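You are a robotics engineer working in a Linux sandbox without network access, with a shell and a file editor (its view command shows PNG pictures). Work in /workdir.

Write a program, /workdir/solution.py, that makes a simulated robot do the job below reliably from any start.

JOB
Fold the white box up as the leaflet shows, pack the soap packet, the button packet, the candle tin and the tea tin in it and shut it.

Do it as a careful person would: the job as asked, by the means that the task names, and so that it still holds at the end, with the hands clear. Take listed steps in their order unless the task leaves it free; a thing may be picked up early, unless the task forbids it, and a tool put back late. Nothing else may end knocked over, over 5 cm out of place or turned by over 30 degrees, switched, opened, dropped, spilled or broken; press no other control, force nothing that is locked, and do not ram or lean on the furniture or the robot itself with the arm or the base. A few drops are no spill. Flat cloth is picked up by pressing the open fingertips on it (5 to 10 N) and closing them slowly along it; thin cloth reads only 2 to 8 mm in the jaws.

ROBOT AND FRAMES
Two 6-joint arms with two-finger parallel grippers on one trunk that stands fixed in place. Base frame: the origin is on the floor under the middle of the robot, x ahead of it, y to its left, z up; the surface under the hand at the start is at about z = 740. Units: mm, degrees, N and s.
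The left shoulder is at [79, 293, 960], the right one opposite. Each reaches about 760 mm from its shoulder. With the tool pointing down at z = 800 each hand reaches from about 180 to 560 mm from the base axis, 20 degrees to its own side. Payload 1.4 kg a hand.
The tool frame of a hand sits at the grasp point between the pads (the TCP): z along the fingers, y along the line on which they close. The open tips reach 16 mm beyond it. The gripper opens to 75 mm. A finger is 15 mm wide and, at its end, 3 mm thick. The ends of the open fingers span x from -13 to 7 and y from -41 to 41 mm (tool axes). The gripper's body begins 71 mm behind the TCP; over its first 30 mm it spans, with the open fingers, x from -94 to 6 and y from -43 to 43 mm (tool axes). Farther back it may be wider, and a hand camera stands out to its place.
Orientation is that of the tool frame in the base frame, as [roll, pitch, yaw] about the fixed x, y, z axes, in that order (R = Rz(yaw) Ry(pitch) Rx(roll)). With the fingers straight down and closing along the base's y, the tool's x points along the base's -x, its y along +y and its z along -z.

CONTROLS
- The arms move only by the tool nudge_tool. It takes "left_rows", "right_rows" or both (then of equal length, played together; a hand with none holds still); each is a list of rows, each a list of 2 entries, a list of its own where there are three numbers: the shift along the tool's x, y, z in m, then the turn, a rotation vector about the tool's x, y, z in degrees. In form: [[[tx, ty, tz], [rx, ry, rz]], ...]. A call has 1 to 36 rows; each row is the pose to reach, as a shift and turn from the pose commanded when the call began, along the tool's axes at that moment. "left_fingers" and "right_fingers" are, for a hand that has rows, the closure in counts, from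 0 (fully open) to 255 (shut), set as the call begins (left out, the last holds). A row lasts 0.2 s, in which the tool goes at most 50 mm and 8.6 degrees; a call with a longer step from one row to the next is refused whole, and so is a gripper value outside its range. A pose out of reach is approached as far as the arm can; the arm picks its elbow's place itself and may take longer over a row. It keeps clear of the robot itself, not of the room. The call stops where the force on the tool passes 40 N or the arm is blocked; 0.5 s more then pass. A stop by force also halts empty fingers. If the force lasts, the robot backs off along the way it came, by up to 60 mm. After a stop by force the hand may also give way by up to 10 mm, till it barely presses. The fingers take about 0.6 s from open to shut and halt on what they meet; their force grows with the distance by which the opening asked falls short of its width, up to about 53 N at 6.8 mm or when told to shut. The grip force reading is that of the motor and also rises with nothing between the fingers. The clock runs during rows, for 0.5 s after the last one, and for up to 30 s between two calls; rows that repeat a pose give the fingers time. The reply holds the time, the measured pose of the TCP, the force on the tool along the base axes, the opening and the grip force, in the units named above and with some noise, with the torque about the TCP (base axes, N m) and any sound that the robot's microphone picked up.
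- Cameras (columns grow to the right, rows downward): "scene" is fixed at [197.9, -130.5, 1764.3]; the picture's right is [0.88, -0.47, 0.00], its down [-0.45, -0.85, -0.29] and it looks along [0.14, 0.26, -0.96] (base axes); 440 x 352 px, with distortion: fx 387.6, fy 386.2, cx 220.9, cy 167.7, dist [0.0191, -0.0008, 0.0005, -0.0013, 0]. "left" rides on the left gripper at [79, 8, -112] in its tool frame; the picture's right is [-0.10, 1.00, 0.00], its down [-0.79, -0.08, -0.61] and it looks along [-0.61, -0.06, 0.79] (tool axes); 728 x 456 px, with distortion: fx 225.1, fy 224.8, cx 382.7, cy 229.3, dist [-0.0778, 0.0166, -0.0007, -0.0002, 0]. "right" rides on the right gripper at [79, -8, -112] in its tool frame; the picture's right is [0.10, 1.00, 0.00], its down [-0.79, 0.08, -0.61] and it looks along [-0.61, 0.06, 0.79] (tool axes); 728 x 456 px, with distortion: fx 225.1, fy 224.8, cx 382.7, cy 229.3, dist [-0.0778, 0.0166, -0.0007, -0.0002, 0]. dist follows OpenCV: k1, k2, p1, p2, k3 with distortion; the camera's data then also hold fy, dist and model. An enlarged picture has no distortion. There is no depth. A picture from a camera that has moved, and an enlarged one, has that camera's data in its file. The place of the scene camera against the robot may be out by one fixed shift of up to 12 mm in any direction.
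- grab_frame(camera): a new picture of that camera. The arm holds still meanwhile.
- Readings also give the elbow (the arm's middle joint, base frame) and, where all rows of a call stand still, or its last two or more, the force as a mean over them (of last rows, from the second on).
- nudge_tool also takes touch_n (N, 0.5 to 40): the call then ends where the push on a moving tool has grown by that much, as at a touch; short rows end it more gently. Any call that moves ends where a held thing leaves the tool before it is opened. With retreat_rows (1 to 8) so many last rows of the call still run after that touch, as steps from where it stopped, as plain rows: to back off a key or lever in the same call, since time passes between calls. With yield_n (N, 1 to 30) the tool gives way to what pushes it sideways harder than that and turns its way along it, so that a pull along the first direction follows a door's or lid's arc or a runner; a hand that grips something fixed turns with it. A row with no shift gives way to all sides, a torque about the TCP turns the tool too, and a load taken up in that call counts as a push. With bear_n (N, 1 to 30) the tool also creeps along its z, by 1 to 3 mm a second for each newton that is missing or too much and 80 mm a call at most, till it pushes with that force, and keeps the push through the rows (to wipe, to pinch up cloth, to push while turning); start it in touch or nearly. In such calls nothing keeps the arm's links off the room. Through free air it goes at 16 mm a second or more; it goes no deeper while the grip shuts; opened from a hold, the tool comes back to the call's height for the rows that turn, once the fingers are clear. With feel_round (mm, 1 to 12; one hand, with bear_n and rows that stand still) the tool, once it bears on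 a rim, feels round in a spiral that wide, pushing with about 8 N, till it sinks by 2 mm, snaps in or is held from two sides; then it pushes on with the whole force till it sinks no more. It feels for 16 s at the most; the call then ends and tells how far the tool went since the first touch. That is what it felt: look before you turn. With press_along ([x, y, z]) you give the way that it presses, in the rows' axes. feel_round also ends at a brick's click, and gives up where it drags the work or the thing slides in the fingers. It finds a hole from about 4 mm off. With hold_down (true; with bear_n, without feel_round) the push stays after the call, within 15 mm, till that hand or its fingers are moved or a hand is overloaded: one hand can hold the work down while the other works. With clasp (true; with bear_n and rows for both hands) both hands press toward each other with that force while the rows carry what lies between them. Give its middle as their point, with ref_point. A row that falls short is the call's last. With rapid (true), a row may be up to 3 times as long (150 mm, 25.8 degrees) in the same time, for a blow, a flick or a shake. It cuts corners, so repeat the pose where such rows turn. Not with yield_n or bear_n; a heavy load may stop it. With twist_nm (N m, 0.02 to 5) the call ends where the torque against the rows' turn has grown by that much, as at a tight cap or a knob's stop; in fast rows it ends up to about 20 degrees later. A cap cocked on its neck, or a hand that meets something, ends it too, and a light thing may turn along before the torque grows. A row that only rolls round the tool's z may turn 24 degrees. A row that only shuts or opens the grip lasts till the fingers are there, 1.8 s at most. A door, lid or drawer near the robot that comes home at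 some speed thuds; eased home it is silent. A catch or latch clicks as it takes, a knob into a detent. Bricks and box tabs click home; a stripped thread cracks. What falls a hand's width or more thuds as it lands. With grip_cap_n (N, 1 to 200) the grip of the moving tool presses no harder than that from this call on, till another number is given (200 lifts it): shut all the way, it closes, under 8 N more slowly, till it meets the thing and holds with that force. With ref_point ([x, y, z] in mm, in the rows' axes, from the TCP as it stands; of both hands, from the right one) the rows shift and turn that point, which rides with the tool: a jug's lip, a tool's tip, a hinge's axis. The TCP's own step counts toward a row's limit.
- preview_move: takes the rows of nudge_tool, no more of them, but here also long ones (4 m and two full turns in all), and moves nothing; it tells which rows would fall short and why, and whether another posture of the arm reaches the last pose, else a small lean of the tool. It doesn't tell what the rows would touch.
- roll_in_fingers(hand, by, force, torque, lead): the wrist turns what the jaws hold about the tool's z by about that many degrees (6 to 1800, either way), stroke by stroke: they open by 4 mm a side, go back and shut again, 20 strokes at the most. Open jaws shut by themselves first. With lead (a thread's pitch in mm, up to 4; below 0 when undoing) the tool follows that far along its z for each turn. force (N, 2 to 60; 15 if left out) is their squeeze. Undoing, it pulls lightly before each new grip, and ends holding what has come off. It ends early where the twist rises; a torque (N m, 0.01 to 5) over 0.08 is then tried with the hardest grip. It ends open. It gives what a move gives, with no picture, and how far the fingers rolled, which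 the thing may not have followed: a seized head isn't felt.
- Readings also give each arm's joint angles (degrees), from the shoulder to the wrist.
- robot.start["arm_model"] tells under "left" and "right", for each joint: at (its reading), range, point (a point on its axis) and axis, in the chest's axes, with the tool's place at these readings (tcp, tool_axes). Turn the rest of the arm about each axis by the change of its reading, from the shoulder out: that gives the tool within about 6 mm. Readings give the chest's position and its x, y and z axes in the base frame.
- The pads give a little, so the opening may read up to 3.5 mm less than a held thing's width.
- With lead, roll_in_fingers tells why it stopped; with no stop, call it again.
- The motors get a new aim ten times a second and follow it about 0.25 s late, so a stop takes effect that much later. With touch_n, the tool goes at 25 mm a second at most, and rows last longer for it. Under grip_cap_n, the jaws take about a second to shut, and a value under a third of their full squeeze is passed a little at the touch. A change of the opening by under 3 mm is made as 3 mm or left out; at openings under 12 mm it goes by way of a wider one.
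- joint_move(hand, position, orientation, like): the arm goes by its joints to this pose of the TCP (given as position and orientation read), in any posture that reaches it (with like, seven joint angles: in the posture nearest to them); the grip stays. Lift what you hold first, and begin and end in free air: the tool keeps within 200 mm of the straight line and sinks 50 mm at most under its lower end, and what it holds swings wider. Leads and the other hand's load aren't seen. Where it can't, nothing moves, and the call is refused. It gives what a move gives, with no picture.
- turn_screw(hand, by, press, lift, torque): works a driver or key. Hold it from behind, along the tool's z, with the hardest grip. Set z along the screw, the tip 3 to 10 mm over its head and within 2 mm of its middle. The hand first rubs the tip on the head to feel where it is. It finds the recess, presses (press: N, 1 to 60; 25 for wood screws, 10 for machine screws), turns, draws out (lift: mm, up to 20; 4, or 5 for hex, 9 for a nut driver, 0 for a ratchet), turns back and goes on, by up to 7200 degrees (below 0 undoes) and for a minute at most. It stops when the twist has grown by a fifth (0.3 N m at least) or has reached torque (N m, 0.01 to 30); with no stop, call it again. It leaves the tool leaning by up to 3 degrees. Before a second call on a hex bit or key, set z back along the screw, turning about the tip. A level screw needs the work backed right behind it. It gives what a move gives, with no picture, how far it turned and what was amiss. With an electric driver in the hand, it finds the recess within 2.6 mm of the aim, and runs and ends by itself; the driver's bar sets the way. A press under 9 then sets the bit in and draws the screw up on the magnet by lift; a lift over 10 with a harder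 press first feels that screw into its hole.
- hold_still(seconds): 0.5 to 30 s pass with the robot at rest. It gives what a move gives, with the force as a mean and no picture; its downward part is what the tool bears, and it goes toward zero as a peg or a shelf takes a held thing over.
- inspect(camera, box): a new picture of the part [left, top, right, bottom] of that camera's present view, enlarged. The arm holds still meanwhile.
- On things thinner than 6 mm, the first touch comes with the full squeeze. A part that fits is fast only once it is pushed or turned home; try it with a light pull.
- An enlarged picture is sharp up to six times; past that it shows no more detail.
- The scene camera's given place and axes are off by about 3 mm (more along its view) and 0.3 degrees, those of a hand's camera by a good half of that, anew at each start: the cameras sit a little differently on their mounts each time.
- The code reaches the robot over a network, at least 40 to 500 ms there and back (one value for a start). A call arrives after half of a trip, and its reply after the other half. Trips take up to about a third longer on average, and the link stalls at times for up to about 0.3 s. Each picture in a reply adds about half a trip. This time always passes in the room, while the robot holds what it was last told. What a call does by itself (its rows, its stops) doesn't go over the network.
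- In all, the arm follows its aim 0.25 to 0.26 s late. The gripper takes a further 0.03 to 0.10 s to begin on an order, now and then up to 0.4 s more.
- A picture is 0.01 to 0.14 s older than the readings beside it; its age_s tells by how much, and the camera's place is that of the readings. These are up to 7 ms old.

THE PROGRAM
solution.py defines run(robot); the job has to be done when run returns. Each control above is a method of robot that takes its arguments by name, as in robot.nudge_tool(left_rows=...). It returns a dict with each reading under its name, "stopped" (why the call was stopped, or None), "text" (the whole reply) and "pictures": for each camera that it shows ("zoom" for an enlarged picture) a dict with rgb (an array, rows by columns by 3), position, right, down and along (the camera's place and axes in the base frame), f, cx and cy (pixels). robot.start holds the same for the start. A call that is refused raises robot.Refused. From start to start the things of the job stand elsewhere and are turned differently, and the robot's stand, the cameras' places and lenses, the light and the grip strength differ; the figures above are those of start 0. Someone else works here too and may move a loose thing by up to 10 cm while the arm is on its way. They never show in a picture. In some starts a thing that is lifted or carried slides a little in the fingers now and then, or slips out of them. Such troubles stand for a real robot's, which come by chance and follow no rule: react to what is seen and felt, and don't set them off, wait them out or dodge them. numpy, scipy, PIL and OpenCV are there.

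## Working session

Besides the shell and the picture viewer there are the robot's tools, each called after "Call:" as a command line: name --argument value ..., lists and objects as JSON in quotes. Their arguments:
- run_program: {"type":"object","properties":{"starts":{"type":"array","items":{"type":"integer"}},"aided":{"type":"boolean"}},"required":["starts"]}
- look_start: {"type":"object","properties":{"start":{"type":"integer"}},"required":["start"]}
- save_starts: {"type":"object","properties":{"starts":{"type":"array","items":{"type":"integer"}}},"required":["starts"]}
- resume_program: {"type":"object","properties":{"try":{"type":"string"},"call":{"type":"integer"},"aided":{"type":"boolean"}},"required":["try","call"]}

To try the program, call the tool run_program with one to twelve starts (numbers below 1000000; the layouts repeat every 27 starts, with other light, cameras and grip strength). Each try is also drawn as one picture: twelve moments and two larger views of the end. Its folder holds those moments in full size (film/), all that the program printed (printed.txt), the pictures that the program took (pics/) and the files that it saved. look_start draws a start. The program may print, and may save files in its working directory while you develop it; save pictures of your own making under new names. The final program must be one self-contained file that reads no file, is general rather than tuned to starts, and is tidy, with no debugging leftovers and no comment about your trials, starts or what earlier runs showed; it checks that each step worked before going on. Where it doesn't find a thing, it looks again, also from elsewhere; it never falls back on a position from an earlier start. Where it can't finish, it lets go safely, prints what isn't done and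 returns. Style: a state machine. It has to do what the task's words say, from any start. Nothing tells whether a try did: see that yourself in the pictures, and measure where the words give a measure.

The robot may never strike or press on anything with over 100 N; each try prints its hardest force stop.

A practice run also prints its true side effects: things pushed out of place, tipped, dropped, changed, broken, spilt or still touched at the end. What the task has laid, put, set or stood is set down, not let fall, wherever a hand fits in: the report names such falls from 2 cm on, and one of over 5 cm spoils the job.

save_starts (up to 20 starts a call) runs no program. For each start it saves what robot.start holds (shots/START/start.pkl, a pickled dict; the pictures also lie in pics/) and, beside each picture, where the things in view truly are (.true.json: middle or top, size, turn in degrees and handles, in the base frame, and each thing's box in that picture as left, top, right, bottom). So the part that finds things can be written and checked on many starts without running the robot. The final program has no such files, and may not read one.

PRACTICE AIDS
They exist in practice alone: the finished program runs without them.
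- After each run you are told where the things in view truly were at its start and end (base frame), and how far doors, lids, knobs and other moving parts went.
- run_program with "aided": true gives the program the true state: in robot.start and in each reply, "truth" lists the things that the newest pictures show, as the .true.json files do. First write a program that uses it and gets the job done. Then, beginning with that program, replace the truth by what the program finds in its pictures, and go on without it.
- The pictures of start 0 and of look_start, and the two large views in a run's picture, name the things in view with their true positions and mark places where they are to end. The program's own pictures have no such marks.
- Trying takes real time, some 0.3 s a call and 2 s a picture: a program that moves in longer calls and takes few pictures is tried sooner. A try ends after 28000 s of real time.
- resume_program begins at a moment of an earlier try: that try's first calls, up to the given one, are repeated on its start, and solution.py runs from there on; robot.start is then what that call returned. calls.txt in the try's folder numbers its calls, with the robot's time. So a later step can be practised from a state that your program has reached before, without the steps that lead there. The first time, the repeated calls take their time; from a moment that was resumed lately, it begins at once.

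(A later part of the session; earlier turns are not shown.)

```bash
cd /workdir && cat src/fold.py
```

```text
# ---------------------------------------------------------------- handling the box

def tool(p, lean=(0, 0), yaw=0.0, tip=TIP):
    """Hand pose with a point of the tool at p; lean moves the wrist toward +x and +y by so many degrees."""
    R = turn([-lean[1], lean[0], 0]) @ turn([0, 0, yaw]) @ DOWN
    return pose(np.asarray(p, float) - R @ np.asarray(tip, float), R)


def raised(T, height):
    return pose(height * Z) @ T


class Crease:
    """A crease in the box frame, with its panel's direction and the way that it goes at any angle."""

    def __init__(self, box, name):
        parent, point, axis, _ = PANELS[name]
        frame = inverse(box.place) @ box.frames()[parent]
        self.point, self.axis = apply(frame, [*point, CARD / 2]), frame[:3, :3] @ axis
        self.up = frame[:3, 2]
        self.out = np.cross(self.up, self.axis)
        self.depth = ((OUTLINES[name] - point) @ np.cross(Z, axis)[:2]).max()

    def along(self, angle):
        return turn(self.axis * angle) @ self.out

    def onward(self, angle):
        return turn(self.axis * angle) @ self.up

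    def at(self, angle, radius, behind=2.0):
        """A point so far behind the panel's outer face."""
        return self.point + radius * self.along(angle) - (CARD / 2 + behind) * self.onward(angle)

    def polar(self, point, behind=2.0):
        """Angle and radius at which a point lies behind the panel."""
        x, y = (point - self.point) @ self.out, (point - self.point) @ self.up
        radius = np.hypot(x, y)
        return (np.degrees(np.arctan2(y, x) + np.arcsin(min(1.0, (CARD / 2 + behind) / radius))) + 90) % 360 - 90, radius


class Finger:
    """A point of a hand to touch the box with, and the hand's axes in the box frame."""

    def __init__(self, hand, axes, tip=TIP):
        self.hand, self.axes, self.tip = hand, axes, np.asarray(tip, float)

    def at(self, point):
        return pose(np.asarray(point, float) - self.axes @ self.tip, self.axes)


class Hands:
    """Ways to handle the box. Points, poses and forces are in the box frame."""

    def __init__(self, rig, tracker):
        self.rig, self.tracker, self.arms = rig, tracker, rig.arms

    @property
    def box(self):
        return self.tracker.box

    def upright(self, hand, outward, forward=0.0, tip=TIP):
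        """A hand that leans to the side of its own arm, and away from the robot, by so many degrees."""
        return Finger(hand, self.box.place[:3, :3].T @ tool(np.zeros(3), (forward, SIDE[hand] * outward))[:3, :3], tip)

    def facing(self, hand, crease, lean, gap, which=1):
        """A hand that closes across a crease and leans outward: the end of its outer (1) or inner (-1) finger."""
        flip = np.sign((self.box.place[:3, :3] @ crease.out)[1])
        axes = turn(-crease.axis * lean) @ np.array([np.cross(flip * crease.out, -Z), flip * crease.out, -Z]).T
        return Finger(hand, axes, [1.5, which * flip * (gap / 2 + 1.5), 14.5])

    def where(self, finger):
        return apply(inverse(self.box.place) @ self.arms[finger.hand].place, finger.tip)

    def force(self, finger):
        return self.box.place[:3, :3].T @ self.arms[finger.hand].push(finger.tip)

    def go(self, paths, pushes=None, **options):
        place = self.box.place
        self.rig.move({hand: [place @ T for T in path] for hand, path in paths.items()},
                      pushes={hand: (np.array(forces, float) @ place[:3, :3].T, tip)
                              for hand, (forces, tip) in (pushes or {}).items()}, **options)

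    def lead(self, finger, points, gap=None, **options):
        """Move a finger through free air."""
        self.go({finger.hand: [finger.at(p) for p in points]}, gaps=None if gap is None else {finger.hand: gap}, **options)

    def push(self, finger, points, forces, speed=40.0, dwell=1, **options):
        """Move a finger through points while it pushes, with one force or with one for each point."""
        self.lead(finger, points, pushes={finger.hand: (forces, finger.tip)}, speed=speed, dwell=dwell, **options)

    def hover(self, finger, point, gap, high=55.0, low=10.0, **options):
        """Come down to just above a point; gives the place to aim at, which makes up for the arm's trailing."""
        self.lead(finger, [point + high * Z, point + low * Z], gap, dwell=1, **options)
        return point + np.clip(point - self.where(finger), -6, 6) * [1, 1, 0]

    def hold(self, finger, point, force):
        """Press the shut fingertips on a point, and leave them pressing."""
        point = np.array(point, float)
        aim = self.hover(finger, point, 0, high=max(68 - point[2], 45), grip_cap_n=200)
        self.push(finger, [aim - 2.5 * Z], -1.0 * Z, speed=30)
        self.push(finger, [point], -force * Z)

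    def lift_off(self, hand, height=70.0):
        aim = self.arms[hand].aim
        self.rig.move({hand: [aim, raised(aim, height)]})

    def withdraw(self, hand):
        """Draw a hand back along its fingers, and up, if it is low."""
        arm = self.arms[hand]
        if apply(arm.place, TIP)[2] < TABLE + 110:
            back = arm.aim @ pose(-30 * Z)
            self.rig.move({hand: [back, raised(back, 35)]}, speed=60)

    def wall_grip(self, side, u, yaw):
        """The pose in which a hand grips a standing side wall from above."""
        lean = np.cos(np.radians(self.box.angles[side + ' side']))
        return tool((u, SIDE[side] * (96.5 + 30 * lean), 27), (0, 0), yaw)

    def grab(self, hand, grip):
        self.go({hand: [raised(grip, 58), raised(grip, 41)]}, gaps={hand: 40}, grip_cap_n=200)
        self.go({hand: [grip]}, speed=80, dwell=1)
        if not 1.0 < self.rig.grip(hand, 0, 30) < 6.0:
            raise Failure('the side wall is not between the fingers')

    def let_go(self, hand):
        self.rig.grip(hand, 36)
        self.lift_off(hand, 48)

    def drag(self, places):
        """Slide the flat blank through some places, with two fingertips pressed on it."""
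        across, fingers, spots, paths, pushes = 80 * places[len(places) // 2][1, :3], {}, {}, {}, {}
        for hand, arm in self.arms.items():
            spots[hand] = 20 * X + SIDE[hand] * across
            track = np.array([apply(place, spots[hand]) for place in places])
            lean = first(lean for lean in product(range(0, -40, -6), [15 * SIDE[hand]])
                         if arm.reaches([tool(p, lean) for p in (track[0] + 70 * Z, track[-1] + 70 * Z)]))
            fingers[hand], paths[hand] = self.upright(hand, 15, lean[0]), [tool(p, lean) for p in track]
            pushes[hand] = np.array([2.4 * unit(way) - 6.0 * Z for way in np.gradient(track, axis=0) + 1e-6]), TIP
        self.go({hand: [finger.at(spots[hand] + w * Z) for w in (62, 10)] for hand, finger in fingers.items()},
                gaps=dict.fromkeys(HANDS, 0), grip_cap_n=200)
        for force in (1.0, 6.0):
            self.rig.move({hand: paths[hand][0] for hand in HANDS}, speed=30, dwell=1, pushes=dict.fromkeys(HANDS, (-force * Z, TIP)))
        self.tracker.box = Box(places[-1], self.box.angles)
        self.rig.move(paths, speed=50, dwell=1, pushes=pushes)
        lags = {hand: (paths[hand][-1] - arm.place)[:3, 3] * [1, 1, 0] for hand, arm in self.arms.items()}
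        self.rig.move({hand: pose(lags[hand]) @ paths[hand][-1] for hand in HANDS}, speed=50, dwell=1,
                      pushes={hand: (forces[-1], TIP) for hand, (forces, _) in pushes.items()})
        ends = {hand: paths[hand][-1] for hand in HANDS}
        self.rig.move(ends, pushes=dict.fromkeys(HANDS, (-6.0 * Z, TIP)))
        self.rig.move({hand: [T, raised(T, 62)] for hand, T in ends.items()})

    def wall_to_grip(self, places):
        """The hand and its grip on a side wall that take the tray through the most of these places, and how many."""
        for count in range(len(places), 1, -1):
            for hand, side, u, yaw in product(('right', 'left'), ('right', 'left'), (15, -25), (0, 180)):
                grip = self.wall_grip(side, u, yaw)
                way = [place @ grip for place in places[:count]]
                if self.arms[hand].reaches([raised(way[0], 58), *way, raised(way[-1], 48)]):
                    return hand, grip, count
        raise Failure('no hand reaches a side wall')

    def shift(self, hand, grip, places):
        """Take the tray by a side wall and slide it through some places."""
        self.grab(hand, grip)
        self.tracker.box = Box(places[-1], self.box.angles)
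        self.rig.move({hand: [place @ grip for place in places]}, speed=70, spin=30, dwell=1)
        self.let_go(hand)

    def pry(self, hand, name, goal, press, squeeze, slide=0.0):
        """Start a crease that lies flat: one finger stands behind it, the other squeezes the panel's edge and tilts it up."""
        crease, wide = Crease(self.box, name), 74.0
        level = self.facing(hand, crease, 0, wide, -1)
        inner = np.sign(level.tip[1])

        def standing(gap, tilt):
            return Finger(hand, turn(crease.axis * tilt) @ level.axes, [1.5, inner * (gap / 2 + 1), 16])

        def bear(poses, force, gap, **options):
            self.go({hand: poses}, pushes={hand: (force, standing(gap, 0).tip)}, **({'dwell': 1} | options))

        down, inward, flat = -press * Z, -6.0 * crease.out, -3.0
        foot = crease.point + slide * crease.axis + (crease.depth + 3.5 - wide) * crease.out + CARD / 2 * Z
        aim = self.hover(standing(wide, flat), foot, wide, grip_cap_n=squeeze)
        bear([standing(wide, flat).at(aim - 3 * Z)], -1.0 * Z, 0, speed=30)
        ready = [standing(wide - 4, flat).at(foot)]
        bear(ready, down, 0.8 * wide, speed=30)
        bear(ready, down + inward, 0.8 * wide, speed=30)
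        bear(ready, down + inward, 0.8 * wide, gaps={hand: wide - 22}, grip_cap_n=squeeze, dwell=3)
        gap, tilt = self.arms[hand].gap, flat
        foot[:2] = self.where(standing(gap, 0))[:2]
        if gap > wide - 12:
            angles = np.radians(np.linspace(0, goal, 5)[1:])
            across, height = gap + 1 - crease.depth * (1 - np.cos(angles)), crease.depth * np.sin(angles) - CARD
            tilts = np.degrees(np.arctan2(height, across))
            arc = [standing(span - 1, tilt).at(foot) for span, tilt in zip(np.hypot(across, height), tilts)]
            bear(arc, down + inward, 1.2 * gap, spin=14, dwell=2)
            bear(arc[-1:], down, 1.2 * gap, dwell=0)
            tilt = tilts[-1]
        bear([standing(wide, tilt).at(foot)], down, wide, gaps={hand: 75})
        self.go({hand: [standing(wide, tilt).at(foot), standing(wide, 0).at(foot + 55 * Z)]})

    def swing(self, finger, crease, goal, radius, force=2.0):
        """Push a panel round its crease with the force that it is felt to need; gives the angle that it came to."""
        pad = np.degrees(np.arctan2(-finger.axes[2, 2], -finger.axes[:, 2] @ crease.out))

        def felt():
            """Where the fingertip is, and the panel's angle, whose edge may rest higher up on the pad."""
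            angle, reach = crease.polar(self.where(finger))
            ahead = np.degrees(np.arcsin(np.clip(reach * np.sin(np.radians(pad - angle)) / crease.depth, -1, 1)))
            return angle, reach, max(angle, pad - ahead) if angle < pad else angle

        (angle, reach, panel), stalls = felt(), 0
        while angle < goal - 3 and stalls < 6:
            ends = np.linspace(angle, min(goal, angle + 14), 3)[1:]
            pull = np.clip(0.2 * (radius - reach), -2, 2) - 1.5 * (panel < 30)
            self.push(finger, [crease.at(a, radius) for a in ends],
                      [force * crease.onward(a) + pull * crease.along(a) for a in ends + panel - angle], speed=50)
            before, (angle, reach, panel) = angle, felt()
            force = np.clip(self.force(finger) @ crease.onward(panel), 0, 8)
            stalls += (angle < before + 1.5) * (2 if force > 7 else 1)
        return angle

    def fold(self, hand, name, goal, radius, wait, slide=0.0):
        """Slide a finger under a panel whose crease was started, and fold it over. The box has to be held."""
        crease = Crease(self.box, name)
        crease.point += slide * crease.axis
        finger = self.facing(hand, crease, 40, 34)
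        start = crease.point + (crease.depth + 10) * crease.out
        self.lead(finger, [start + 60 * Z, start + 10 * Z], 34, grip_cap_n=200)
        self.push(finger, [start], -1.0 * Z, speed=30)
        self.push(finger, [start + 1.5 * Z - 16 * crease.out], -2.0 * crease.out - 0.7 * Z, speed=20)
        angle = self.swing(finger, crease, goal, radius)
        if wait and angle > goal - 20:
            self.rig.wait(wait)
        free = max(0.6 * angle - 27, 5)
        away = crease.at(free, radius, 12) + (16 * crease.out if angle < 45 else 0)
        self.lead(finger, [crease.at(a, radius) for a in np.linspace(angle, free, 6)] + [away, away + 55 * Z], speed=80)

    def fold_ear(self, hand, name, goal, wait):
        """Push an ear round with one finger, then pinch it toward its side wall. The box has to be held."""
        crease, s, begin = Crease(self.box, name), SIDE[hand], min(self.box.angles[name], 80)
        radius, middle, lever = (32, 24, 45) if 'front' in name else (39, 36, 41.5)
        up, wide = crease.axis * np.sign(crease.axis[2]), 56.0
        finger = Finger(hand, np.array([-X, np.cross(up, X), -up]).T, [1.5, -s * wide / 2, 16])
        section = np.array([[x, -s * y, 0] for x in (5.5, -20) for y in (0, 6)]) @ finger.axes.T
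        foot = crease.point + 1.5 * up

        def behind(angle):
            normal, along = crease.onward(angle), crease.along(angle)
            corner = section[np.argmax(section @ (normal - 0.01 * along))]
            return foot + (radius - 0.5 * corner @ along) * along - (CARD / 2 + corner @ normal) * normal

        self.lead(finger, [behind(begin - 20) + 50 * up], wide, grip_cap_n=200)
        self.lead(finger, [behind(begin - 20)], speed=80, dwell=1)
        angles = np.linspace(begin, 135, 10)
        self.push(finger, [behind(a) for a in angles], [1.2 * crease.onward(a) for a in angles], speed=50)
        gap = CARD + lever * np.sin(np.radians(goal)) - 0.8
        pinch, between = Finger(hand, finger.axes), [foot - middle * crease.out + (gap - CARD) / 2 * crease.up]
        self.lead(pinch, between, gap, dwell=3)
        self.rig.wait(wait)
        self.lead(pinch, between, wide, dwell=1)
        self.lead(finger, [behind(a) for a in (135, 115, 95, 72)] + [behind(72) + 50 * up], speed=80)

    def slip_under(self, finger, crease, gap, radius, lifter, grip, height):
        """Tilt the box by a side wall, slide a finger under a panel that lies flat, and set the box down again."""
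        outside = crease.point + (crease.depth + 18) * crease.out
        self.lead(finger, [outside + 90 * Z], gap, grip_cap_n=200)
        self.grab(lifter, grip)
        self.go({lifter: [raised(grip, height)]}, dwell=1)
        self.lead(finger, [outside + 10 * Z])
        self.lead(finger, [outside - 6 * crease.out + 2 * Z, crease.point + radius * crease.out + 2.5 * Z], speed=40, dwell=1)
        self.go({lifter: [raised(grip, 3)]}, speed=50, dwell=1)
        self.let_go(lifter)

    def inner_wall(self, front, rim, inner, radius, behind=1.5):
        return Crease(self.box.folded({'front': front, 'rim': rim}), 'inner').at(inner, radius, behind)

    def raise_front(self):
        """Stand the front wall up and bend the inner wall over its top, so that both creases take a set."""
        crease = Crease(self.box, 'front')
        crease.depth = 99.5
        finger = self.facing('right', crease, 48, 30)
        if self.box.angles['front'] < 12:
            self.slip_under(finger, crease, 30, 86, 'left', self.wall_grip('left', 20, -180), 21)
            self.hold(self.upright('left', 28), (25, 0, 2), 18)
        else:
            below = crease.at(max(self.box.angles['front'] - 20, 5), 88)
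            self.lead(finger, [below + [-45, 0, 70]], 30)
            self.hold(self.upright('left', 28), (25, 0, 2), 18)
            self.lead(finger, [below + [-35, 0, 0], below], speed=80)
        if self.swing(finger, crease, 96, 90) < 80:
            raise Failure('the front wall did not come up')
        rim = Crease(self.box.folded({'front': 92}), 'rim')
        for steps in (((16, 45, 3.2, -1.6), (33, 45, 3.4, -3.2)), ((52, 44, 2.4, -4.8), (70, 42, 1.0, -5.5), (86, 40, 0.0, -6.0))):
            self.push(finger, [rim.at(a, r, 1.5) for a, r, _, _ in steps], [(u, 0, w) for _, _, u, w in steps])
        self.rig.wait(1.5)
        back = [self.inner_wall(90, 58, 8, 34), self.inner_wall(70, 48, 5, 34), self.inner_wall(42, 38, 3, 34, 8)]
        self.lead(finger, back + [back[-1] + [-14, 0, 35]], speed=80)
        self.lift_off('left')

    def roll_inner_wall(self):
        """Ride the inner wall down with one finger, while the other comes down outside, and shut them on the double wall."""
        crease, gap, now = Crease(self.box, 'front'), 34.0, self.box.angles
        finger = self.facing('right', crease, 22, gap, -1)
        start = self.inner_wall(min(now['front'], 70) - 8, now['rim'] - 3, now['inner'] - 3, 22, 12)
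        self.lead(finger, [start + [-25, 0, 45]], gap, grip_cap_n=200)
        self.hold(self.upright('left', 32), (30, 0, 2), 20)
        self.lead(finger, [start], speed=80)
        for front, rim, inner, u, w in ((70, 40, 6, 1.3, -0.8), (88, 48, 10, 2.0, -3.0), (90, 64, 12, 1.2, -6.5)):
            self.push(finger, [self.inner_wall(front, max(rim, now['rim']), max(inner, now['inner']), 22)], (u, 0, w))
        for lean, height, force in ((14, 46, 8), (6, 30, 7), (0, 18, 4), (0, 18, 9), (0, 18, 13)):
            finger = self.facing('right', crease, lean, gap, -1)
            self.push(finger, [(-39, 0, height)], -force * Z)
            if lean == 0 and self.where(finger)[2] < 24:
                break
        else:
            raise Failure('the inner wall did not roll down')
        both = Finger('right', finger.axes)
        self.lead(both, [(-62, 0, 21)], 0, grip_cap_n=14, speed=25, dwell=6)
        if self.arms['right'].gap > 14:
            raise Failure('the inner wall did not close')
        self.push(both, [(-66, 0, 15)], -20 * Z, dwell=2)
        self.lead(both, [(-66, 0, 15)])
        self.lead(both, [(-66, 0, 15)], 60, grip_cap_n=200, dwell=3)
        self.lead(both, [(-66, 0, 85)], speed=100)
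        self.lift_off('left')

    def press_rim(self, v, force):
        """Press on the top of the front wall, which drives the inner wall's tabs into their slots."""
        finger = self.upright('right', 12)
        self.hold(finger, (-63.5, v, 49.5), force)
        self.rig.wait(0.5)
        self.lift_off('right', 45)

    def raise_lid(self):
        """Stand the back wall up with the lid on it, so that its crease takes a set."""
        crease = Crease(self.box, 'back')
        crease.depth = 175.0
        finger = self.facing('left', crease, 50, 75)
        self.slip_under(finger, crease, 75, 160, 'right', self.wall_grip('right', 35, 0), 25)
        self.hold(self.upright('right', 32), (0, 0, 2), 18)
        angle = self.swing(finger, crease, 98, 160, force=1.0)
        self.rig.wait(5)
        away = crease.point + 230 * crease.out + 90 * Z
        self.lead(finger, [crease.at(a, 160) for a in np.linspace(angle, min(angle, 28), 6)] + [away], speed=100)
        self.lift_off('right', 90)

    def bring_lid_over(self, pusher):
        """Hold the tray by its front wall, and push the lid till it hangs over the tray; gives its angle."""
        now, holder = self.box.angles, self.upright('right', 50)
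        self.lead(pusher, [(300, 0, 190)], 0, grip_cap_n=200)
        self.hold(holder, (-65, 0, 50), 12)
        start = min(now['back'], 80) - 10
        hinge = Crease(self.box.folded({'back': start}), 'lid')
        self.lead(pusher, [hinge.at(now['lid'], 125, 45), hinge.at(now['lid'], 103, 14)])
        backs = np.linspace(start + 15, 90, 4)
        hinges = [Crease(self.box.folded({'back': back}), 'lid') for back in backs]
        self.push(pusher, [hinge.at(now['lid'], 103) for hinge in hinges],
                  [f * hinge.onward(now['lid']) for f, hinge in zip((0.3, 0.5, 0.8, 1.2), hinges)], speed=70)
        lids = np.linspace(min(now['lid'], 50), 58, 5)[1:]
        self.push(pusher, [hinges[-1].at(a, 103) for a in lids], [1.8 * hinges[-1].onward(a) for a in lids], speed=60)
        self.lead(holder, [(-65, 0, 50), (-110, 0, 75), (-115, 0, 150)])
        return hinges[-1].polar(self.where(pusher), 6)[0]

    def shut(self):
        """Bring the lid over, tuck its flap behind the front wall with the pad of one finger, and press it down with the other."""
        v, back = -40 * Y, self.upright('left', 55)
        lid, flap = self.bring_lid_over(back), self.box.angles['flap']
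        hinge, lower = Crease(self.box.folded({'back': 90}), 'lid'), self.upright('right', 6, tip=[1.5, -37.5, 15.5])

        def on_flap(lid, flap, behind=0.0):
            return Crease(self.box.folded({'back': 90, 'lid': lid}), 'flap').at(flap, 28, behind) + v

        self.lead(lower, [on_flap(lid, flap, 25) - 10 * X, on_flap(lid, flap, 12)], 75)
        self.lead(lower, [on_flap(lid + 4, flap + 6)], speed=30, dwell=1)
        stop = np.array([72.5, 0, 36]) + v
        self.lead(back, [hinge.at(lid, 103, 25), (110, 0, 100), stop + 16 * X])
        self.lead(back, [stop], speed=30, dwell=1)

        def tuck(finger, point, more):
            force = np.clip(self.force(lower), -5, 5) * [1, 0, 1] + more * X
            self.go({'right': [finger.at(point)], 'left': [back.at(stop)]}, speed=30, dwell=1,
                    pushes={'right': (force, lower.tip), 'left': (-force[0] * X, TIP)})
            return force[0]

        for lid, flap, more in ((63, 76, 0.5), (66, 88, 0.5), (67, 98, 0.5), (67, 106, 0.5), (68, 106, 0), (73, 106, 0)):
            inward = tuck(lower, on_flap(lid, flap), more)
        for lean, down in ((0, 6), (-5, 9), (-7, 12)):
            lower = self.upright('right', lean, tip=lower.tip)
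            self.go({'right': [lower.at(np.array([-56, 0, 59]) + v)], 'left': [back.at(stop)]}, speed=30, dwell=1,
                    pushes={'right': ((inward, 0, -down), lower.tip * [1, -1, 1]), 'left': (-inward * X, TIP)})
        self.go({'right': [lower.at(np.array([-60, 0, 59]) + v)], 'left': [back.at(stop)]}, dwell=1)
        self.go({'right': [lower.at(np.array([-66, 0, 130]) + v)], 'left': [back.at(stop + [60, 0, 40])]}, speed=80)

    def press_lid(self):
        """Press the lid down over its flap, and the back wall home."""
        top, back = self.upright('right', 15), self.upright('left', 55)
        self.lead(back, [(140, 0, 90)], 0)
        self.hold(top, (-44, 0, 52), 10)
        self.lead(back, [(88, 0, 38)])
        self.push(back, [(71, 0, 38)], -2.5 * X)
        self.rig.wait(3)
        self.lead(back, [(74, 0, 38), (140, 0, 90)], speed=80)
        self.lift_off('right', 70)
```

```bash
cd /workdir && cat src/job.py
```

```text
# ---------------------------------------------------------------- the job

def both(name, angle):
    return {f'{hand} {name}': angle for hand in HANDS}


FRONT = [span({'front': (0, 96), 'rim': (0, 84)}, 6), span({'front': (0, 96)}), span({'rim': (0, 90)}), span({'inner': (0, 90)})]
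WALLED = both('side', 90) | both('front ear', 90) | both('back ear', 90)
TRAY = WALLED | {'front': 90, 'rim': 90, 'inner': 90}
SHUT = TRAY | both('wing', 92) | {'back': 88, 'lid': 89, 'flap': 90}

# For each place that the box is worked on: where the hands come low there (u from and to, v to both sides),
# and how the box is folded when it leaves.
STATIONS = {'walls': ((-135, 135, 178), WALLED), 'front': ((-262, -170, 45), TRAY),
            'wings': ((140, 240, 180), TRAY | both('wing', 90)), 'lid': ((240, 325, 45), SHUT)}
SPOTS = {'soap packet': (27, -50), 'button packet': (-20, -50), 'candle tin': (17, 58), 'tea tin': (-12, 10)}
TRAY_ROOM = CUBE * [62, 92, 12] + [3, 0, 14]


def route(box, goal, back):
    """Places of the box on its way to a goal, turning about its middle and staying short of x = back."""
    middle, shape = pose(56 * X), apply(inverse(box.place), box.edges())
    d = difference(goal @ middle, box.place @ middle)
    steps = int(max(np.linalg.norm(d[:3]) / 25, abs(d[5]) / 7.5, 1)) + 1
    places = [blend(box.place @ middle, goal @ middle, (k + 1) / steps) @ inverse(middle) for k in range(steps)]
    return [box.place] + [pose(-max(apply(place, shape)[:, 0].max() - back, 0) * X) @ place for place in places]


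class Job:
    """The state machine. Each state looks at what is there, does the next piece of its step, and names the next state."""

    STEPS = {'survey': 'find the flat box', 'sides': 'fold the sides up', 'ears': 'fold the ears in',
             'front': 'fold the front wall and roll the inner wall in', 'tabs': 'press the tabs home',
             'wings': "fold the lid's wings", 'flap': "fold the lid's flap", 'lid': 'raise the lid',
             'pack': 'pack the things', 'shut': 'shut the box'}

    def __init__(self, robot):
        self.rig = Rig(robot)
        self.scene = Scene(self.rig)
        self.hands, self.porter = Hands(self.rig, self.scene.tracker), Porter(self.scene)
        self.state, self.tries, self.troubles = 'survey', Counter(), Counter()

    @property
    def box(self):
        return self.scene.box

    def run(self):
        while self.state != 'done':
            try:
                self.state = getattr(self, self.state)()
            except Failure as failure:
                print(f'Trouble while trying to {self.STEPS[self.state]}: {failure}')
                self.troubles[self.state] += 1
                self.back_off()
                if isinstance(failure, Exhausted) or self.troubles[self.state] > 8:
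                    steps = list(self.STEPS)
                    print('Not done:', '; '.join(self.STEPS[step] for step in steps[steps.index(self.state):]))
                    return
        print('The box is folded, packed and shut.')

    def attempt(self, what, limit, *choices):
        """Count a try at something, note what it may do to the creases, and give the number of earlier tries."""
        if self.tries[what] >= limit:
            raise Exhausted(f'could not {what} in {limit} tries')
        self.tries[what] += 1
        self.scene.choices = list(choices)
        return self.tries[what] - 1

    def back_off(self):
        """Stop pushing, set down what is carried, draw both hands out of the work, and make their commands known again."""
        arms = self.rig.arms
        for step in (lambda: self.rig.move({hand: arm.place for hand, arm in arms.items()}), self.porter.give_back,
                     lambda: self.rig.move({}, gaps={hand: max(arm.gap + 6, 24) for hand, arm in arms.items()}, dwell=3),
                     lambda: self.hands.withdraw('left'), lambda: self.hands.withdraw('right'), self.rig.settle):
            try:
                step()
            except Failure as failure:
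                print('Trouble while backing off:', failure)

    # ---- where the box is worked on

    def station(self, name):
        front, back = self.scene.table.front, self.scene.table.back
        x, y, heading = {'walls': (np.clip(back - 298, 292, max(front + 90, 340)), 0, 0), 'front': (max(front + 75, 335), 0, 90),
                         'wings': (max(front + 5, 248), 0, 0), 'lid': (max(front + 70, 325), -60, 90)}[name]
        return pose([x, y, TABLE], turn(heading * Z))

    def work_area(self, name):
        """The cells that the box and the hands will sweep, from the way to this station on."""
        box, cells, names = self.box, footprint(self.box), list(STATIONS)
        for name in names[names.index(name):]:
            (near, far, wide), folds = STATIONS[name]
            for place in route(box, self.station(name), self.scene.table.back - 6):
                footprint(Box(place, box.angles), cells)
            box = Box(self.station(name), folds)
            paint(cells, apply(box.place, [(u, v, 0) for u in (near, far) for v in (-wide, wide)]))
        return cells > 0

    def ready_at(self, name, u):
        """Look at the box. If a thing is in the way or the box is not at its station, see to that and give False."""
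        self.scene.look(u)
        busy = self.work_area(name)
        room = distance_to(busy)
        for thing in self.scene.things:
            if thing.place is None:
                self.scene.locate(thing)
            if not thing.packed and min(room[cell_of(p)] for p in thing.corners()) < 10 and self.tries[f'move the {thing.name}'] < 4:
                self.attempt(f'move the {thing.name}', 4)
                self.porter.put_aside(thing, busy)
                return False
        places = route(self.box, self.station(name), self.scene.table.back - 6)
        off = difference(places[-1], self.box.place)
        if np.linalg.norm(off[:2]) < 16 and abs(off[5]) < 6:
            return True
        self.attempt(f'bring the box to where its {name} can be folded', 10)
        if min(self.box.angles[hand + ' side'] for hand in HANDS) < 60:
            stages = np.ceil(abs(off[5]) / 46 + 0.01)
            self.hands.drag(places[:1 + int(np.ceil((len(places) - 1) / stages))])
        else:
            hand, grip, count = self.hands.wall_to_grip(places)
            self.scene.park(OTHER[hand])
            self.hands.shift(hand, grip, places[:count])
        return False

    def fold_panel(self, hand, name, holder, pry, fold):
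        """Start a panel's crease if it lies flat, or else hold the box down and fold the panel over."""
        angle = self.box.angles[name]
        if angle < 3.5:
            self.attempt(f'start the crease of the {name}', 6, span({name: (0, 45)}, 1.5))
            self.hands.pry(hand, name, **pry)
        else:
            again = self.attempt(f'fold the {name}', 5, span({name: (0, 110)}))
            self.hands.hold(*holder)
            self.hands.fold(hand, name, **fold | {'goal': fold['goal'] + 3 * again})
            self.hands.lift_off(OTHER[hand])

    # ---- the states

    def survey(self):
        self.scene.survey()
        return 'sides'

    def sides(self):
        if not self.ready_at('walls', 20):
            return 'sides'
        for hand, s in SIDE.items():
            if self.box.angles[hand + ' side'] < 72:
                self.fold_panel(hand, hand + ' side', (self.hands.upright(OTHER[hand], 20), (0, -s * 25, 2), 14),
                                dict(goal=24, press=22, squeeze=14), dict(goal=140, radius=39, wait=8))
                return 'sides'
        return 'ears'

    def ears(self):
        for (hand, s), (ear, enough, goal) in product(SIDE.items(), (('back', 83, 156), ('front', 77, 150))):
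            name, side = f'{hand} {ear} ear', self.box.angles[hand + ' side']
            if self.box.angles[name] < enough:
                again = self.attempt(f'fold the {name}', 4, span({hand + ' side': (side - 12, 96)}), span({name: (0, 114)}))
                self.hands.hold(self.hands.upright(OTHER[hand], 25), (0, -s * 35, 2), 14)
                self.hands.fold_ear(hand, name, goal + 3 * again, 3 + 3 * again)
                self.hands.lift_off(OTHER[hand])
                self.scene.look()
                return 'ears'
        return 'front'

    def front(self):
        if not self.ready_at('front', -40):
            return 'front'
        now = self.box.angles
        if now['rim'] + now['inner'] > 150:
            return 'tabs'
        shapes = [span({'front': (0, 96), 'rim': (0, 84)}, 6), span({'inner': (0, 90)}), span({'front': (0, 96)}),
                  [{}, TRAY, TRAY | {'rim': 72, 'inner': 107}]]
        if now['front'] < 25 or now['rim'] < 15:
            self.attempt('raise the front wall', 4, *shapes)
            self.hands.raise_front()
        else:
            self.attempt('roll the inner wall in', 4, *shapes)
            self.hands.roll_inner_wall()
        return 'front'

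    def tabs(self):
        if self.rig.heard.count('click') >= 2 and self.box.angles['rim'] > 78:
            return 'wings'
        again = self.attempt('press the tabs home', 6, [TRAY | {'rim': rim, 'inner': 180 - rim} for rim in range(66, 97, 6)])
        self.hands.press_rim((0, -45, 45)[again % 3], 18 + again)
        self.scene.look(-40)
        return 'tabs'

    def wings(self):
        if not self.ready_at('wings', 130):
            return 'wings'
        for hand, s in SIDE.items():
            if self.box.angles[hand + ' wing'] < 86:
                self.fold_panel(hand, hand + ' wing', (self.hands.upright(OTHER[hand], 22, -12), (185, -s * 10, 2), 16),
                                dict(goal=29, press=22, squeeze=14, slide=4 * s), dict(goal=156, radius=32, wait=5, slide=4 * s))
                return 'wings'
        return 'flap'

    def flap(self):
        if not self.ready_at('lid', 150):
            return 'flap'
        if self.box.angles['flap'] > 44:
            return 'lid'
        self.fold_panel('left', 'flap', (self.hands.upright('right', 27), (185, 0, 2), 20),
                        dict(goal=29, press=24, squeeze=15), dict(goal=106, radius=32, wait=0))
        return 'flap'

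    def lid(self):
        if self.box.angles['back'] > 22:
            return 'pack'
        self.attempt('raise the lid', 4, span({'back': (0, 66), 'lid': (0, 60)}, 6), span({'back': (0, 66)}), span({'lid': (0, 60)}))
        self.hands.raise_lid()
        self.scene.look(80)
        return 'lid'

    def pack(self):
        if not self.ready_at('lid', 40):
            return 'pack'
        for thing in self.scene.things:
            room = apply(self.box.place, TRAY_ROOM)
            thing.packed = max(thing.shows_within(view, self.scene.tracker.tints[view.hand], room) for view in self.scene.views) > 30
            if not thing.packed:
                self.attempt(f'pack the {thing.name}', 7)
                self.pack_one(thing)
                return 'pack'
        return 'shut'

    def pack_one(self, thing):
        self.scene.locate(thing)
        hand, spot = 'left' if thing.place[1] > 0 else 'right', self.box.point(*SPOTS[thing.name], CARD)
        grip = next(self.porter.grips(thing, hand, True), None)
        if grip is None:
            self.porter.put_aside(thing, self.work_area('lid'))
            return
        self.porter.pick(thing, hand, grip)
        self.porter.put(pose(spot, turn((turn_of(self.box.place)[2] - 90 + self.porter.yaws(thing, grip)[0]) * Z)))
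        thing.packed = True

    def shut(self):
        now = self.box.angles
        if now['lid'] > 83 and now['back'] > 82:
            self.scene.park(*HANDS)
            return 'done'
        self.attempt('shut the box', 6, span({'back': (24, 90), 'lid': (0, 90)}, 6), span({'lid': (0, 92)}), [{}, SHUT])
        if now['lid'] > 68 and now['back'] > 72:
            self.hands.press_lid()
        else:
            self.hands.shut()
        self.scene.look()
        return 'shut'


def run(robot):
    Job(robot).run()
```

```bash
cd /workdir && cat src/scene.py src/find.py
```

```text
# ---------------------------------------------------------------- looking and getting about

def sight(distance):
    """The point of the tool that lies so far along the part of its camera's view that the fingers leave free."""
    return np.array([79 - 0.174 * distance, 0, -112 + 0.985 * distance])


class Scene:
    """What is known of the box, the things and the table; the looks that keep it up to date; and ways through the air."""

    # place over the table, lean and yaw of the left hand, in which it looks at the flat blank to learn its arm's errors
    SURVEY = [((390, 110, 150), (0, 10), 0), ((340, 130, 70), (-10, 35), -45), ((500, 90, 70), (-25, 25), 20),
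              ((470, 120, 110), (0, 15), -60), ((340, 80, 60), (-25, 20), 10), ((410, 100, 60), (10, 20), -10)]
    LOOKS = [(290, 20), (340, 10), (320, 34)]       # distance and outward lean

    def __init__(self, rig):
        self.rig, self.arms, self.tracker = rig, rig.arms, Tracker(rig)
        self.things, self.table = things_to_pack(), None
        self.views = [self.tracker.view(hand, rig.robot.start['pictures'][hand]) for hand in HANDS]
        self.choices = []                           # what the creases may have done since the last look

    @property
    def box(self):
        return self.tracker.box

    def obstacles(self, without):
        """Points on everything that a hand must not run into."""
        points = [self.box.edges()] if self.box else [np.zeros((1, 3))]
        if self.table:
            points.append(MAP[::2, ::2][self.table.taken[::2, ::2]] + 45 * Z)
        for thing in self.things:
            if thing is not without and thing.place is not None:
                points.append(MAP[paint(np.zeros(MAP.shape[:2], np.uint8), thing.corners()) > 0] + thing.size[2] * Z)
        return np.concatenate(points)

    def rise(self, T, gap, points, beside, below):
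        """How far a hand has to rise from a pose to stay clear of the points, by so much beside and below it."""
        parts = gripper_parts(gap) + bracket_parts() + [np.array([[-32, -gap / 2, 0], [32, gap / 2, 16]])] * (below > 0)
        low, high = np.array([(part.min(0), part.max(0)) for part in parts]).transpose(1, 0, 2)
        low, high = low - [beside, beside, np.inf], high + [beside, beside, below]
        points = points[np.linalg.norm(points - T[:3, 3], axis=1) < 260]
        for height in range(0, 200, 8):
            local = apply(inverse(raised(T, height)), points)[:, None]
            if not ((local > low) & (local < high)).all(2).any():
                break
        return height

    def fly(self, goals, without=None, **options):
        """Move hands to their goals, over whatever lies on the way."""
        points, paths = self.obstacles(without), {}
        for hand, goal in goals.items():
            arm, d = self.arms[hand], difference(goal, self.arms[hand].aim)
            steps = int(max(np.linalg.norm(d[:3]) / 28, np.linalg.norm(d[3:]) / 7)) + 1
            way = [blend(arm.aim, goal, k / steps) for k in range(steps + 1)]
            gap = max(arm.gap, options.get('gaps', {}).get(hand, 0))
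            heights = np.pad([self.rise(T, gap, points, 14, 22) for T in way], 1)
            paths[hand] = [raised(T, heights[k:k + 3].max()) for k, T in enumerate(way)] + way[-1:]
        self.rig.move(paths, **options)

    def park(self, *hands):
        self.fly({hand: tool((320, SIDE[hand] * 290, TABLE + 160), (0, SIDE[hand] * 10)) for hand in hands})

    def watch(self, targets, distance, outward, yaw=0.0):
        """Let each of some hands take a picture of its target."""
        def viewpoints(hand):
            for lean, nearer in product(range(0, -50, -8), (0, 30)):
                yield tool(targets[hand], (lean, SIDE[hand] * outward), SIDE[hand] * yaw, sight(distance - nearer))

        self.fly({hand: first(T for T in viewpoints(hand) if self.arms[hand].reaches([T])) for hand in targets}, dwell=1)
        self.views = [self.tracker.view(hand, self.rig.picture(hand)) for hand in targets]
        return self.views

    def notice(self, views):
        """Note where the views show the things that are still to be packed; gives those that they show."""
        shown = []
        for thing in self.things:
            sightings = [] if thing.packed else list(filter(None, (thing.seek(view, self.tracker.tints[view.hand]) for view in views)))
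            if sightings:
                _, thing.place, thing.yaw = min(sightings, key=lambda sighting: sighting[0])
                shown.append(thing)
        return shown

    def survey(self):
        """Find the flat blank, learn the arms' errors from its edges, and map the table."""
        tracker, views, prior = self.tracker, list(self.views), self.tracker.save()
        tracker.tints = {view.hand: table_tint(view) for view in views}
        apparent = find_blank(views)
        tracker.box = apparent[0]
        if tracker.fit(views, (12, 7, 4, 3, 2), apparent) < 0.5:
            tracker.restore(prior)
            self.watch({hand: np.array([400, SIDE[hand] * 60, TABLE]) for hand in HANDS}, 340, 15)
            raise Failure('the flat box is not in sight')
        middle = self.box.point(56, 0)
        offset = np.array([np.clip(middle[0] - 423, -60, 10), np.clip(middle[1], -70, 70), TABLE])
        for p, (forward, outward), yaw in self.SURVEY:
            self.fly({hand: tool(offset + np.multiply(p, [1, s, 1]), (forward, s * outward), s * yaw) for hand, s in SIDE.items()},
                     dwell=1)
            views += [tracker.view(hand, self.rig.picture(hand)) for hand in HANDS]
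            tracker.fit(views[-2:], (16, 10, 6, 4, 3, 2))
        views += self.watch({hand: np.array([400, SIDE[hand] * 330, TABLE]) for hand in HANDS}, 340, -10, 30)
        tracker.spread = prior[1].copy()
        if tracker.fit(views, (3, 2, 2)) < 0.6:
            tracker.restore(prior)
            raise Failure('the pictures of the flat box do not agree')
        self.table = Table(views, self.tracker.tints, self.box, self.notice(views))

    def look(self, u=20.0):
        """Look at the box, about the point u of its middle line, and bring its model up to date."""
        known, higher = self.tracker.save(), max(self.box.edges()[:, 2].max() - TABLE - 100, 0)
        for distance, outward in self.LOOKS:
            target = self.box.point(u, 0)
            views = self.watch({hand: target + SIDE[hand] * 50 * Y for hand in HANDS}, distance + higher, outward)
            for far in (False, True):
                if self.tracker.follow(views, self.choices, far) > 0.5:
                    self.choices = []
                    self.notice(views)
                    return
                self.tracker.restore(known)
        raise Failure('the box is not as expected')

    def locate(self, thing):
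        """Look at a thing from close by, and search the table for it if it is not where it was."""
        places = [np.array([x, y, TABLE]) for x, y in product((270, 420, 570), (-380, -200, 0, 200, 380))]
        if thing.place is not None:
            places = [thing.place] + sorted(places, key=lambda p: np.linalg.norm(p - thing.place))
        for place in places:
            hand = 'left' if place[1] > 0 else 'right'
            self.park(OTHER[hand])
            if thing in self.notice(self.watch({hand: place}, 260 if place is places[0] else 320, 0)):
                if np.linalg.norm(thing.place - place) < 60 or thing in self.notice(self.watch({hand: thing.place}, 260, 0)):
                    return
        raise Failure(f'the {thing.name} is not in sight')


# ---------------------------------------------------------------- carrying things

class Porter:
    """Picks the things up and sets them down."""

    OPENING, HEIGHT = 70.0, 6.0         # of the fingers before they grip, and of their ends over the thing's foot

    def __init__(self, scene):
        self.scene, self.rig, self.arms = scene, scene.rig, scene.arms
        self.load = None                # the hand that holds a thing, the thing, and the hand's pose in the thing's frame

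    def grips(self, thing, hand, upright):
        """Poses of a hand, in the thing's frame, in which it can take the thing where it lies; the best come first."""
        arm, points = self.arms[hand], self.scene.obstacles(thing)
        way = thing.place - arm.points[1]
        natural = np.degrees(np.arctan2(way[1], way[0])) / 2 - thing.yaw
        turns = range(0, 360, 20) if thing.is_round else (0, 180) if upright else (0, 180, 90, 270)
        for lean, yaw in sorted(product((0,) if upright else (0, -12, -24, -34, 12, 24), turns), key=lambda option: (
                2 * abs(option[0]) + abs(wrap(option[1] - natural)) / 3 + 100 * (not thing.is_round and option[1] % 180 > 0))):
            grip = pose(np.zeros(3), turn(yaw * Z)) @ tool(self.HEIGHT * Z, (lean, 0))
            T = thing.frame @ grip
            if arm.reaches([raised(T, 60), T]) and not self.scene.rise(T, self.OPENING, points, 3, 0):
                yield grip

    def pick(self, thing, hand, grip):
        """Take a thing, once the camera has shown it between the fingers."""
        scene, arm, T = self.scene, self.arms[hand], thing.frame @ grip
        width = abs(grip[:2, 1]) @ thing.size[:2] if not thing.is_round else thing.size[0]
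        scene.fly({hand: raised(T, 34)}, thing, gaps={hand: 75 if width > 50 else self.OPENING}, grip_cap_n=200, dwell=1)
        for height in (34, 0):
            place, yaw = thing.place, thing.yaw
            if thing not in scene.notice([scene.tracker.view(hand, self.rig.picture(hand))]):
                raise Failure(f'the {thing.name} is no longer under the hand')
            turned = 0.0 if thing.is_round else wrap(2 * (thing.yaw - yaw)) / 2
            thing.yaw = yaw + turned
            if np.linalg.norm(thing.place - place) > (14 if height else 7) or abs(turned) > 15:
                raise Failure(f'the {thing.name} has moved')
            T = thing.frame @ grip
            trailing = np.clip(arm.aim - arm.place, -6, 6)[:3, 3] * [1, 1, 0]
            self.rig.move({hand: [pose(trailing) @ raised(T, w) for w in (height, 0)]}, speed=50, dwell=1)
        grip = inverse(thing.frame) @ arm.place
        if abs(self.rig.grip(hand, 0, 12) - width + 1.5) > 4.5:
            raise Failure(f'the {thing.name} is not well between the fingers')
        self.load = hand, thing, pose(-(apply(grip, TIP) @ grip[:3, 1]) * grip[:3, 1]) @ grip

    def put(self, frame):
        """Carry the load to a place, and set it down."""
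        hand, thing, grip = self.load
        arm, T = self.arms[hand], frame @ grip
        gap, start = arm.gap, raised(arm.aim, 32)
        self.rig.move({hand: start}, speed=80)
        self.scene.fly({hand: raised(T, 32)}, thing, speed=120, dwell=1)
        trailing = np.clip(arm.aim - arm.place, -6, 6)[:3, 3] * [1, 1, 0]
        if abs(arm.gap - gap) > 4:
            raise Failure(f'the {thing.name} has slipped')
        self.rig.move({hand: [pose(trailing) @ raised(T, w) for w in (28, 8)]}, speed=60)
        self.rig.move({hand: pose(trailing) @ T}, speed=25, dwell=2, pushes={hand: (-2.0 * Z, TIP)})
        if (arm.place - T)[2, 3] > 7:
            raise Failure(f'the {thing.name} does not come down')
        self.load, thing.place, thing.yaw = None, frame[:3, 3], turn_of(frame)[2]
        self.rig.move({hand: pose(trailing) @ T})
        self.rig.grip(hand, gap + 8)
        self.rig.move({hand: raised(arm.aim, 60)}, speed=80)

    def give_back(self):
        """Set a load down where it was taken, unless it has left the fingers."""
        if self.load:
            hand, thing, _ = self.load
            try:
                if self.arms[hand].gap > 30:
                    self.put(thing.frame)
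            finally:
                self.load = None

    def free_places(self, thing, busy):
        """Places for a thing, the best first: out of the way of the work and of all else, in easy reach, and near."""
        table, cells = self.scene.table, busy | self.scene.table.taken | ~self.scene.table.seen
        for other in self.scene.things:
            if other is not thing and other.place is not None:
                cells = cells | (np.linalg.norm(MAP - other.place, axis=-1) < 42)
        easy = (np.hypot(MAP[..., 0] - 60, np.abs(MAP[..., 1]) - 300) < 445) & (np.abs(MAP[..., 1]) < 470)
        easy &= (MAP[..., 0] > max(table.front + 50, 265)) & (MAP[..., 1] * thing.place[1] >= 0)
        merit = np.minimum(distance_to(cells), 58) - 0.04 * np.linalg.norm(MAP - thing.place, axis=-1)
        return MAP[easy][np.argsort(-merit[easy])[:40:4]]

    def put_aside(self, thing, busy):
        """Move a thing to a free place."""
        self.scene.locate(thing)
        hand = 'left' if thing.place[1] > 0 else 'right'
        options = ((grip, pose(place, turn(yaw * Z))) for grip in self.grips(thing, hand, False)
                   for place in self.free_places(thing, busy) for yaw in self.yaws(thing, grip))
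        grip, frame = first((grip, frame) for grip, frame in options
                            if self.arms[hand].reaches([raised(frame @ grip, 60), frame @ grip]))
        self.pick(thing, hand, grip)
        self.put(frame)

    @staticmethod
    def yaws(thing, grip):
        """Yaws of a thing that leave its long side along x, or a round one in the hand that closes along y."""
        held = np.degrees(np.arctan2(-grip[0, 1], grip[1, 1]))
        return [-held] if thing.is_round else sorted((0, 180), key=lambda yaw: abs(wrap(yaw + held)))


# ---------------------------------------------------------------- finding things

CELL = 5.0
MAP_X, MAP_Y = np.arange(90.0, 800.0, CELL), np.arange(-620.0, 621.0, CELL)
MAP = np.stack(np.broadcast_arrays(MAP_X[:, None], MAP_Y, TABLE), -1)
MIDDLE = (np.abs(MAP[..., 0] - 420) < 150) & (np.abs(MAP[..., 1]) < 450)


def cell_of(p):
    return tuple(np.clip(np.round((np.asarray(p)[:2] - MAP[0, 0, :2]) / CELL).astype(int), 0, np.array(MAP.shape[:2]) - 1))


def paint(cells, points):
    """Mark the cells within the hull of some points."""
    corners = np.round((np.asarray(points)[:, :2] - MAP[0, 0, :2]) / CELL)[:, ::-1].astype(np.int32)
    return cv2.fillConvexPoly(cells, cv2.convexHull(corners), 1)


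def footprint(box, cells=None):
    """The cells under the box."""
    cells = np.zeros(MAP.shape[:2], np.uint8) if cells is None else cells
    for name, frame in box.frames().items():
        paint(cells, apply(frame, np.c_[OUTLINES[name], np.zeros(len(OUTLINES[name]))]))
    return cells


def distance_to(cells):
    """For each cell, how far (mm) the nearest marked one is."""
    return CELL * cv2.distanceTransform((cells == 0).astype(np.uint8), cv2.DIST_L2, 5)


def from_above(view, image):
    """An image laid out on the map; NaN where the view does not show the cell."""
    return view.sample(view.masked(cv2.GaussianBlur(image, (0, 0), 1.5)), view.project(MAP))


def table_tint(view):
    return np.nanmedian(from_above(view, view.tint)[MIDDLE], axis=0)


def find_blank(views):
    """The flat blank as each of the views shows it, even if its camera is not quite where it is thought to be."""
    cards = []
    for view in views:
        warm = from_above(view, view.warm)
        cards.append(np.nan_to_num(np.clip((warm - np.nanmedian(warm[MIDDLE])) / 0.1, 0, 1) - 0.5).astype(np.float32))
    headings, origin = np.arange(0, 360, 3), (70, 124)
    scores, cells = np.zeros((len(views), len(headings))), {}
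    for k, heading in enumerate(headings):
        inside = footprint(Box(pose(MAP[origin], turn(heading * Z))))
        around = (distance_to(inside) < 28) & (inside == 0)
        shape = (inside / inside.sum() - around / around.sum()).astype(np.float32)[origin[0] - 68:origin[0] + 69,
                                                                                   origin[1] - 68:origin[1] + 69]
        for i, card in enumerate(cards):
            match = cv2.filter2D(card, -1, shape, borderType=cv2.BORDER_CONSTANT)
            scores[i, k], cells[i, k] = match.max(), np.unravel_index(match.argmax(), match.shape)
    near = np.abs(wrap(headings - headings[scores.sum(0).argmax()])) < 10
    return [Box(pose(MAP[cells[i, k]], turn(headings[k] * Z))) for i, k in enumerate((scores * near).argmax(1))]


class Table:
    """The table's front edge, the foot of what stands behind the box, and the cells where other things lie."""

    def __init__(self, views, tints, blank, things):
        loose = footprint(blank)
        for thing in things:
            paint(loose, thing.corners())
        apart = distance_to(loose) > 22
        off, steps, weight = np.zeros(MAP.shape[:2] + (2,)), np.zeros(MAP.shape[:2]), np.full(MAP.shape[:2], 1e-9)
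        for view in views:
            tint, light = from_above(view, view.tint) - tints[view.hand], from_above(view, view.light)
            step = np.abs(np.roll(light, 2, 0) - np.roll(light, -2, 0))
            steepness = (view.eye[2] - TABLE) / np.linalg.norm(MAP - view.eye, axis=-1)
            sure = np.isfinite(step) * np.clip(steepness - 0.3, 0, 1) ** 3
            off += sure[..., None] * np.nan_to_num(tint)
            steps += sure * np.nan_to_num(np.minimum(step / 0.12, 1))
            weight += sure
        off, self.seen = cv2.GaussianBlur(off / weight[..., None], (0, 0), 0.8), weight > 1e-4
        middle = self.seen & apart & (np.abs(MAP_Y) < 380)
        edge = (steps / weight * middle).sum(1) / np.maximum(middle.sum(1), 50)
        self.front = max(MAP_X[(edge > 0.6) & (MAP_X < 330)], default=MAP_X[0]) - 8
        white = (middle & (off[..., 0] - off[..., 1] > 0.07) & (np.linalg.norm(off, axis=-1) < 0.3)).sum(1) > 10
        self.back = min(MAP_X[white & (MAP_X > self.front + 420)], default=MAP_X[-1])
        self.taken = self.seen & apart & (np.linalg.norm(off, axis=-1) > 0.15) & (MAP[..., 0] > self.front)


class Thing:
    """One of the things to pack, and where it was last seen."""

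    def __init__(self, name, hue, size, is_round):
        self.name, self.hue, self.size, self.is_round = name, hue, np.array(size, float), is_round
        self.place, self.yaw, self.packed = None, 0.0, False

    @property
    def frame(self):
        return pose(self.place, turn(self.yaw * Z))

    def corners(self, frame=None):
        ring = [turn(a * Z)[:2, 0] for a in range(0, 360, 15)] if self.is_round else CUBE[::2, :2]
        shape = np.array([[*(p * self.size[:2] / 2), z] for p in ring for z in (0, self.size[2])])
        return apply(self.frame if frame is None else frame, shape)

    def colour(self, view, tint):
        """The pixels of the thing's colour, and those of any strong colour."""
        off = view.tint - tint
        strong = (np.hypot(off[..., 0], off[..., 1]) > 0.2) & (view.light > np.median(view.light) - 1.7) & (view.hidden == 0)
        own = strong & (np.abs(wrap(np.degrees(np.arctan2(off[..., 1], off[..., 0])) - self.hue)) < 15)
        return cv2.morphologyEx(own.astype(np.uint8), cv2.MORPH_OPEN, np.ones((2, 2), np.uint8)), strong

    def shows_within(self, view, tint, points):
        """How many pixels within the hull of some points have the thing's colour."""
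        pixels, hull = view.project(points), np.zeros(view.hidden.shape, np.uint8)
        if np.isfinite(pixels).all():
            cv2.fillConvexPoly(hull, cv2.convexHull(np.round(pixels).astype(np.int32)), 1)
        return int((hull & self.colour(view, tint)[0]).sum())

    def patches(self, view, tint):
        """The pixels of each patch of the thing's colour that is in full view."""
        own, strong = self.colour(view, tint)
        _, labels, stats, _ = cv2.connectedComponentsWithStats(cv2.dilate(own, np.ones((9, 9), np.uint8)))
        border = cv2.dilate(np.pad(view.hidden[1:-1, 1:-1], 1, constant_values=1), np.ones((3, 3), np.uint8)) > 0
        for k in np.argsort(-stats[1:, cv2.CC_STAT_AREA])[:4] + 1:
            patch = (labels == k) & strong
            if patch.sum() > 50 and (patch & border).sum() < 4:
                yield np.argwhere(patch)[:, ::-1]

    def seek(self, view, tint):
        """Fit the thing's outline to the view: (distance from the camera, place, yaw), or None if it is not there."""
        ways = np.array([turn(a * Z)[:2, 0] for a in range(0, 360, 12)]).T

        def misfits(state):
            corners = view.project(self.corners(pose([*state[:2], TABLE], turn(state[2] * Z))))
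            return np.nan_to_num((corners @ ways).max(0) - reach, nan=50)

        best = None
        for pixels in self.patches(view, tint):
            reach = np.sort(pixels @ ways, axis=0)[-2] + 1.2
            guess = view.on_level(pixels.mean(0), TABLE + 0.6 * self.size[2])
            distance = np.linalg.norm(guess - view.eye)
            if distance > 650 or (guess - view.eye) @ view.place[:3, 2] < 0:
                continue
            for yaw in (0,) if self.is_round else (0, 60, 120):
                fit = least_squares(misfits, [*guess[:2], yaw], max_nfev=25)
                misfit = max(fit.fun.std(), 0.7 * abs(fit.fun.mean())) / (0.6 + 250 / distance)
                if misfit < 1 and (best is None or misfit < best[0]):
                    best = misfit, distance, np.array([*fit.x[:2], TABLE]), fit.x[2]
        return best and best[1:]


def things_to_pack():
    return [Thing('soap packet', 62, (62, 40, 19), False), Thing('button packet', 182, (56, 38, 18), False),
            Thing('candle tin', -9, (46, 46, 20), True), Thing('tea tin', 222, (44, 44, 20), True)]
```

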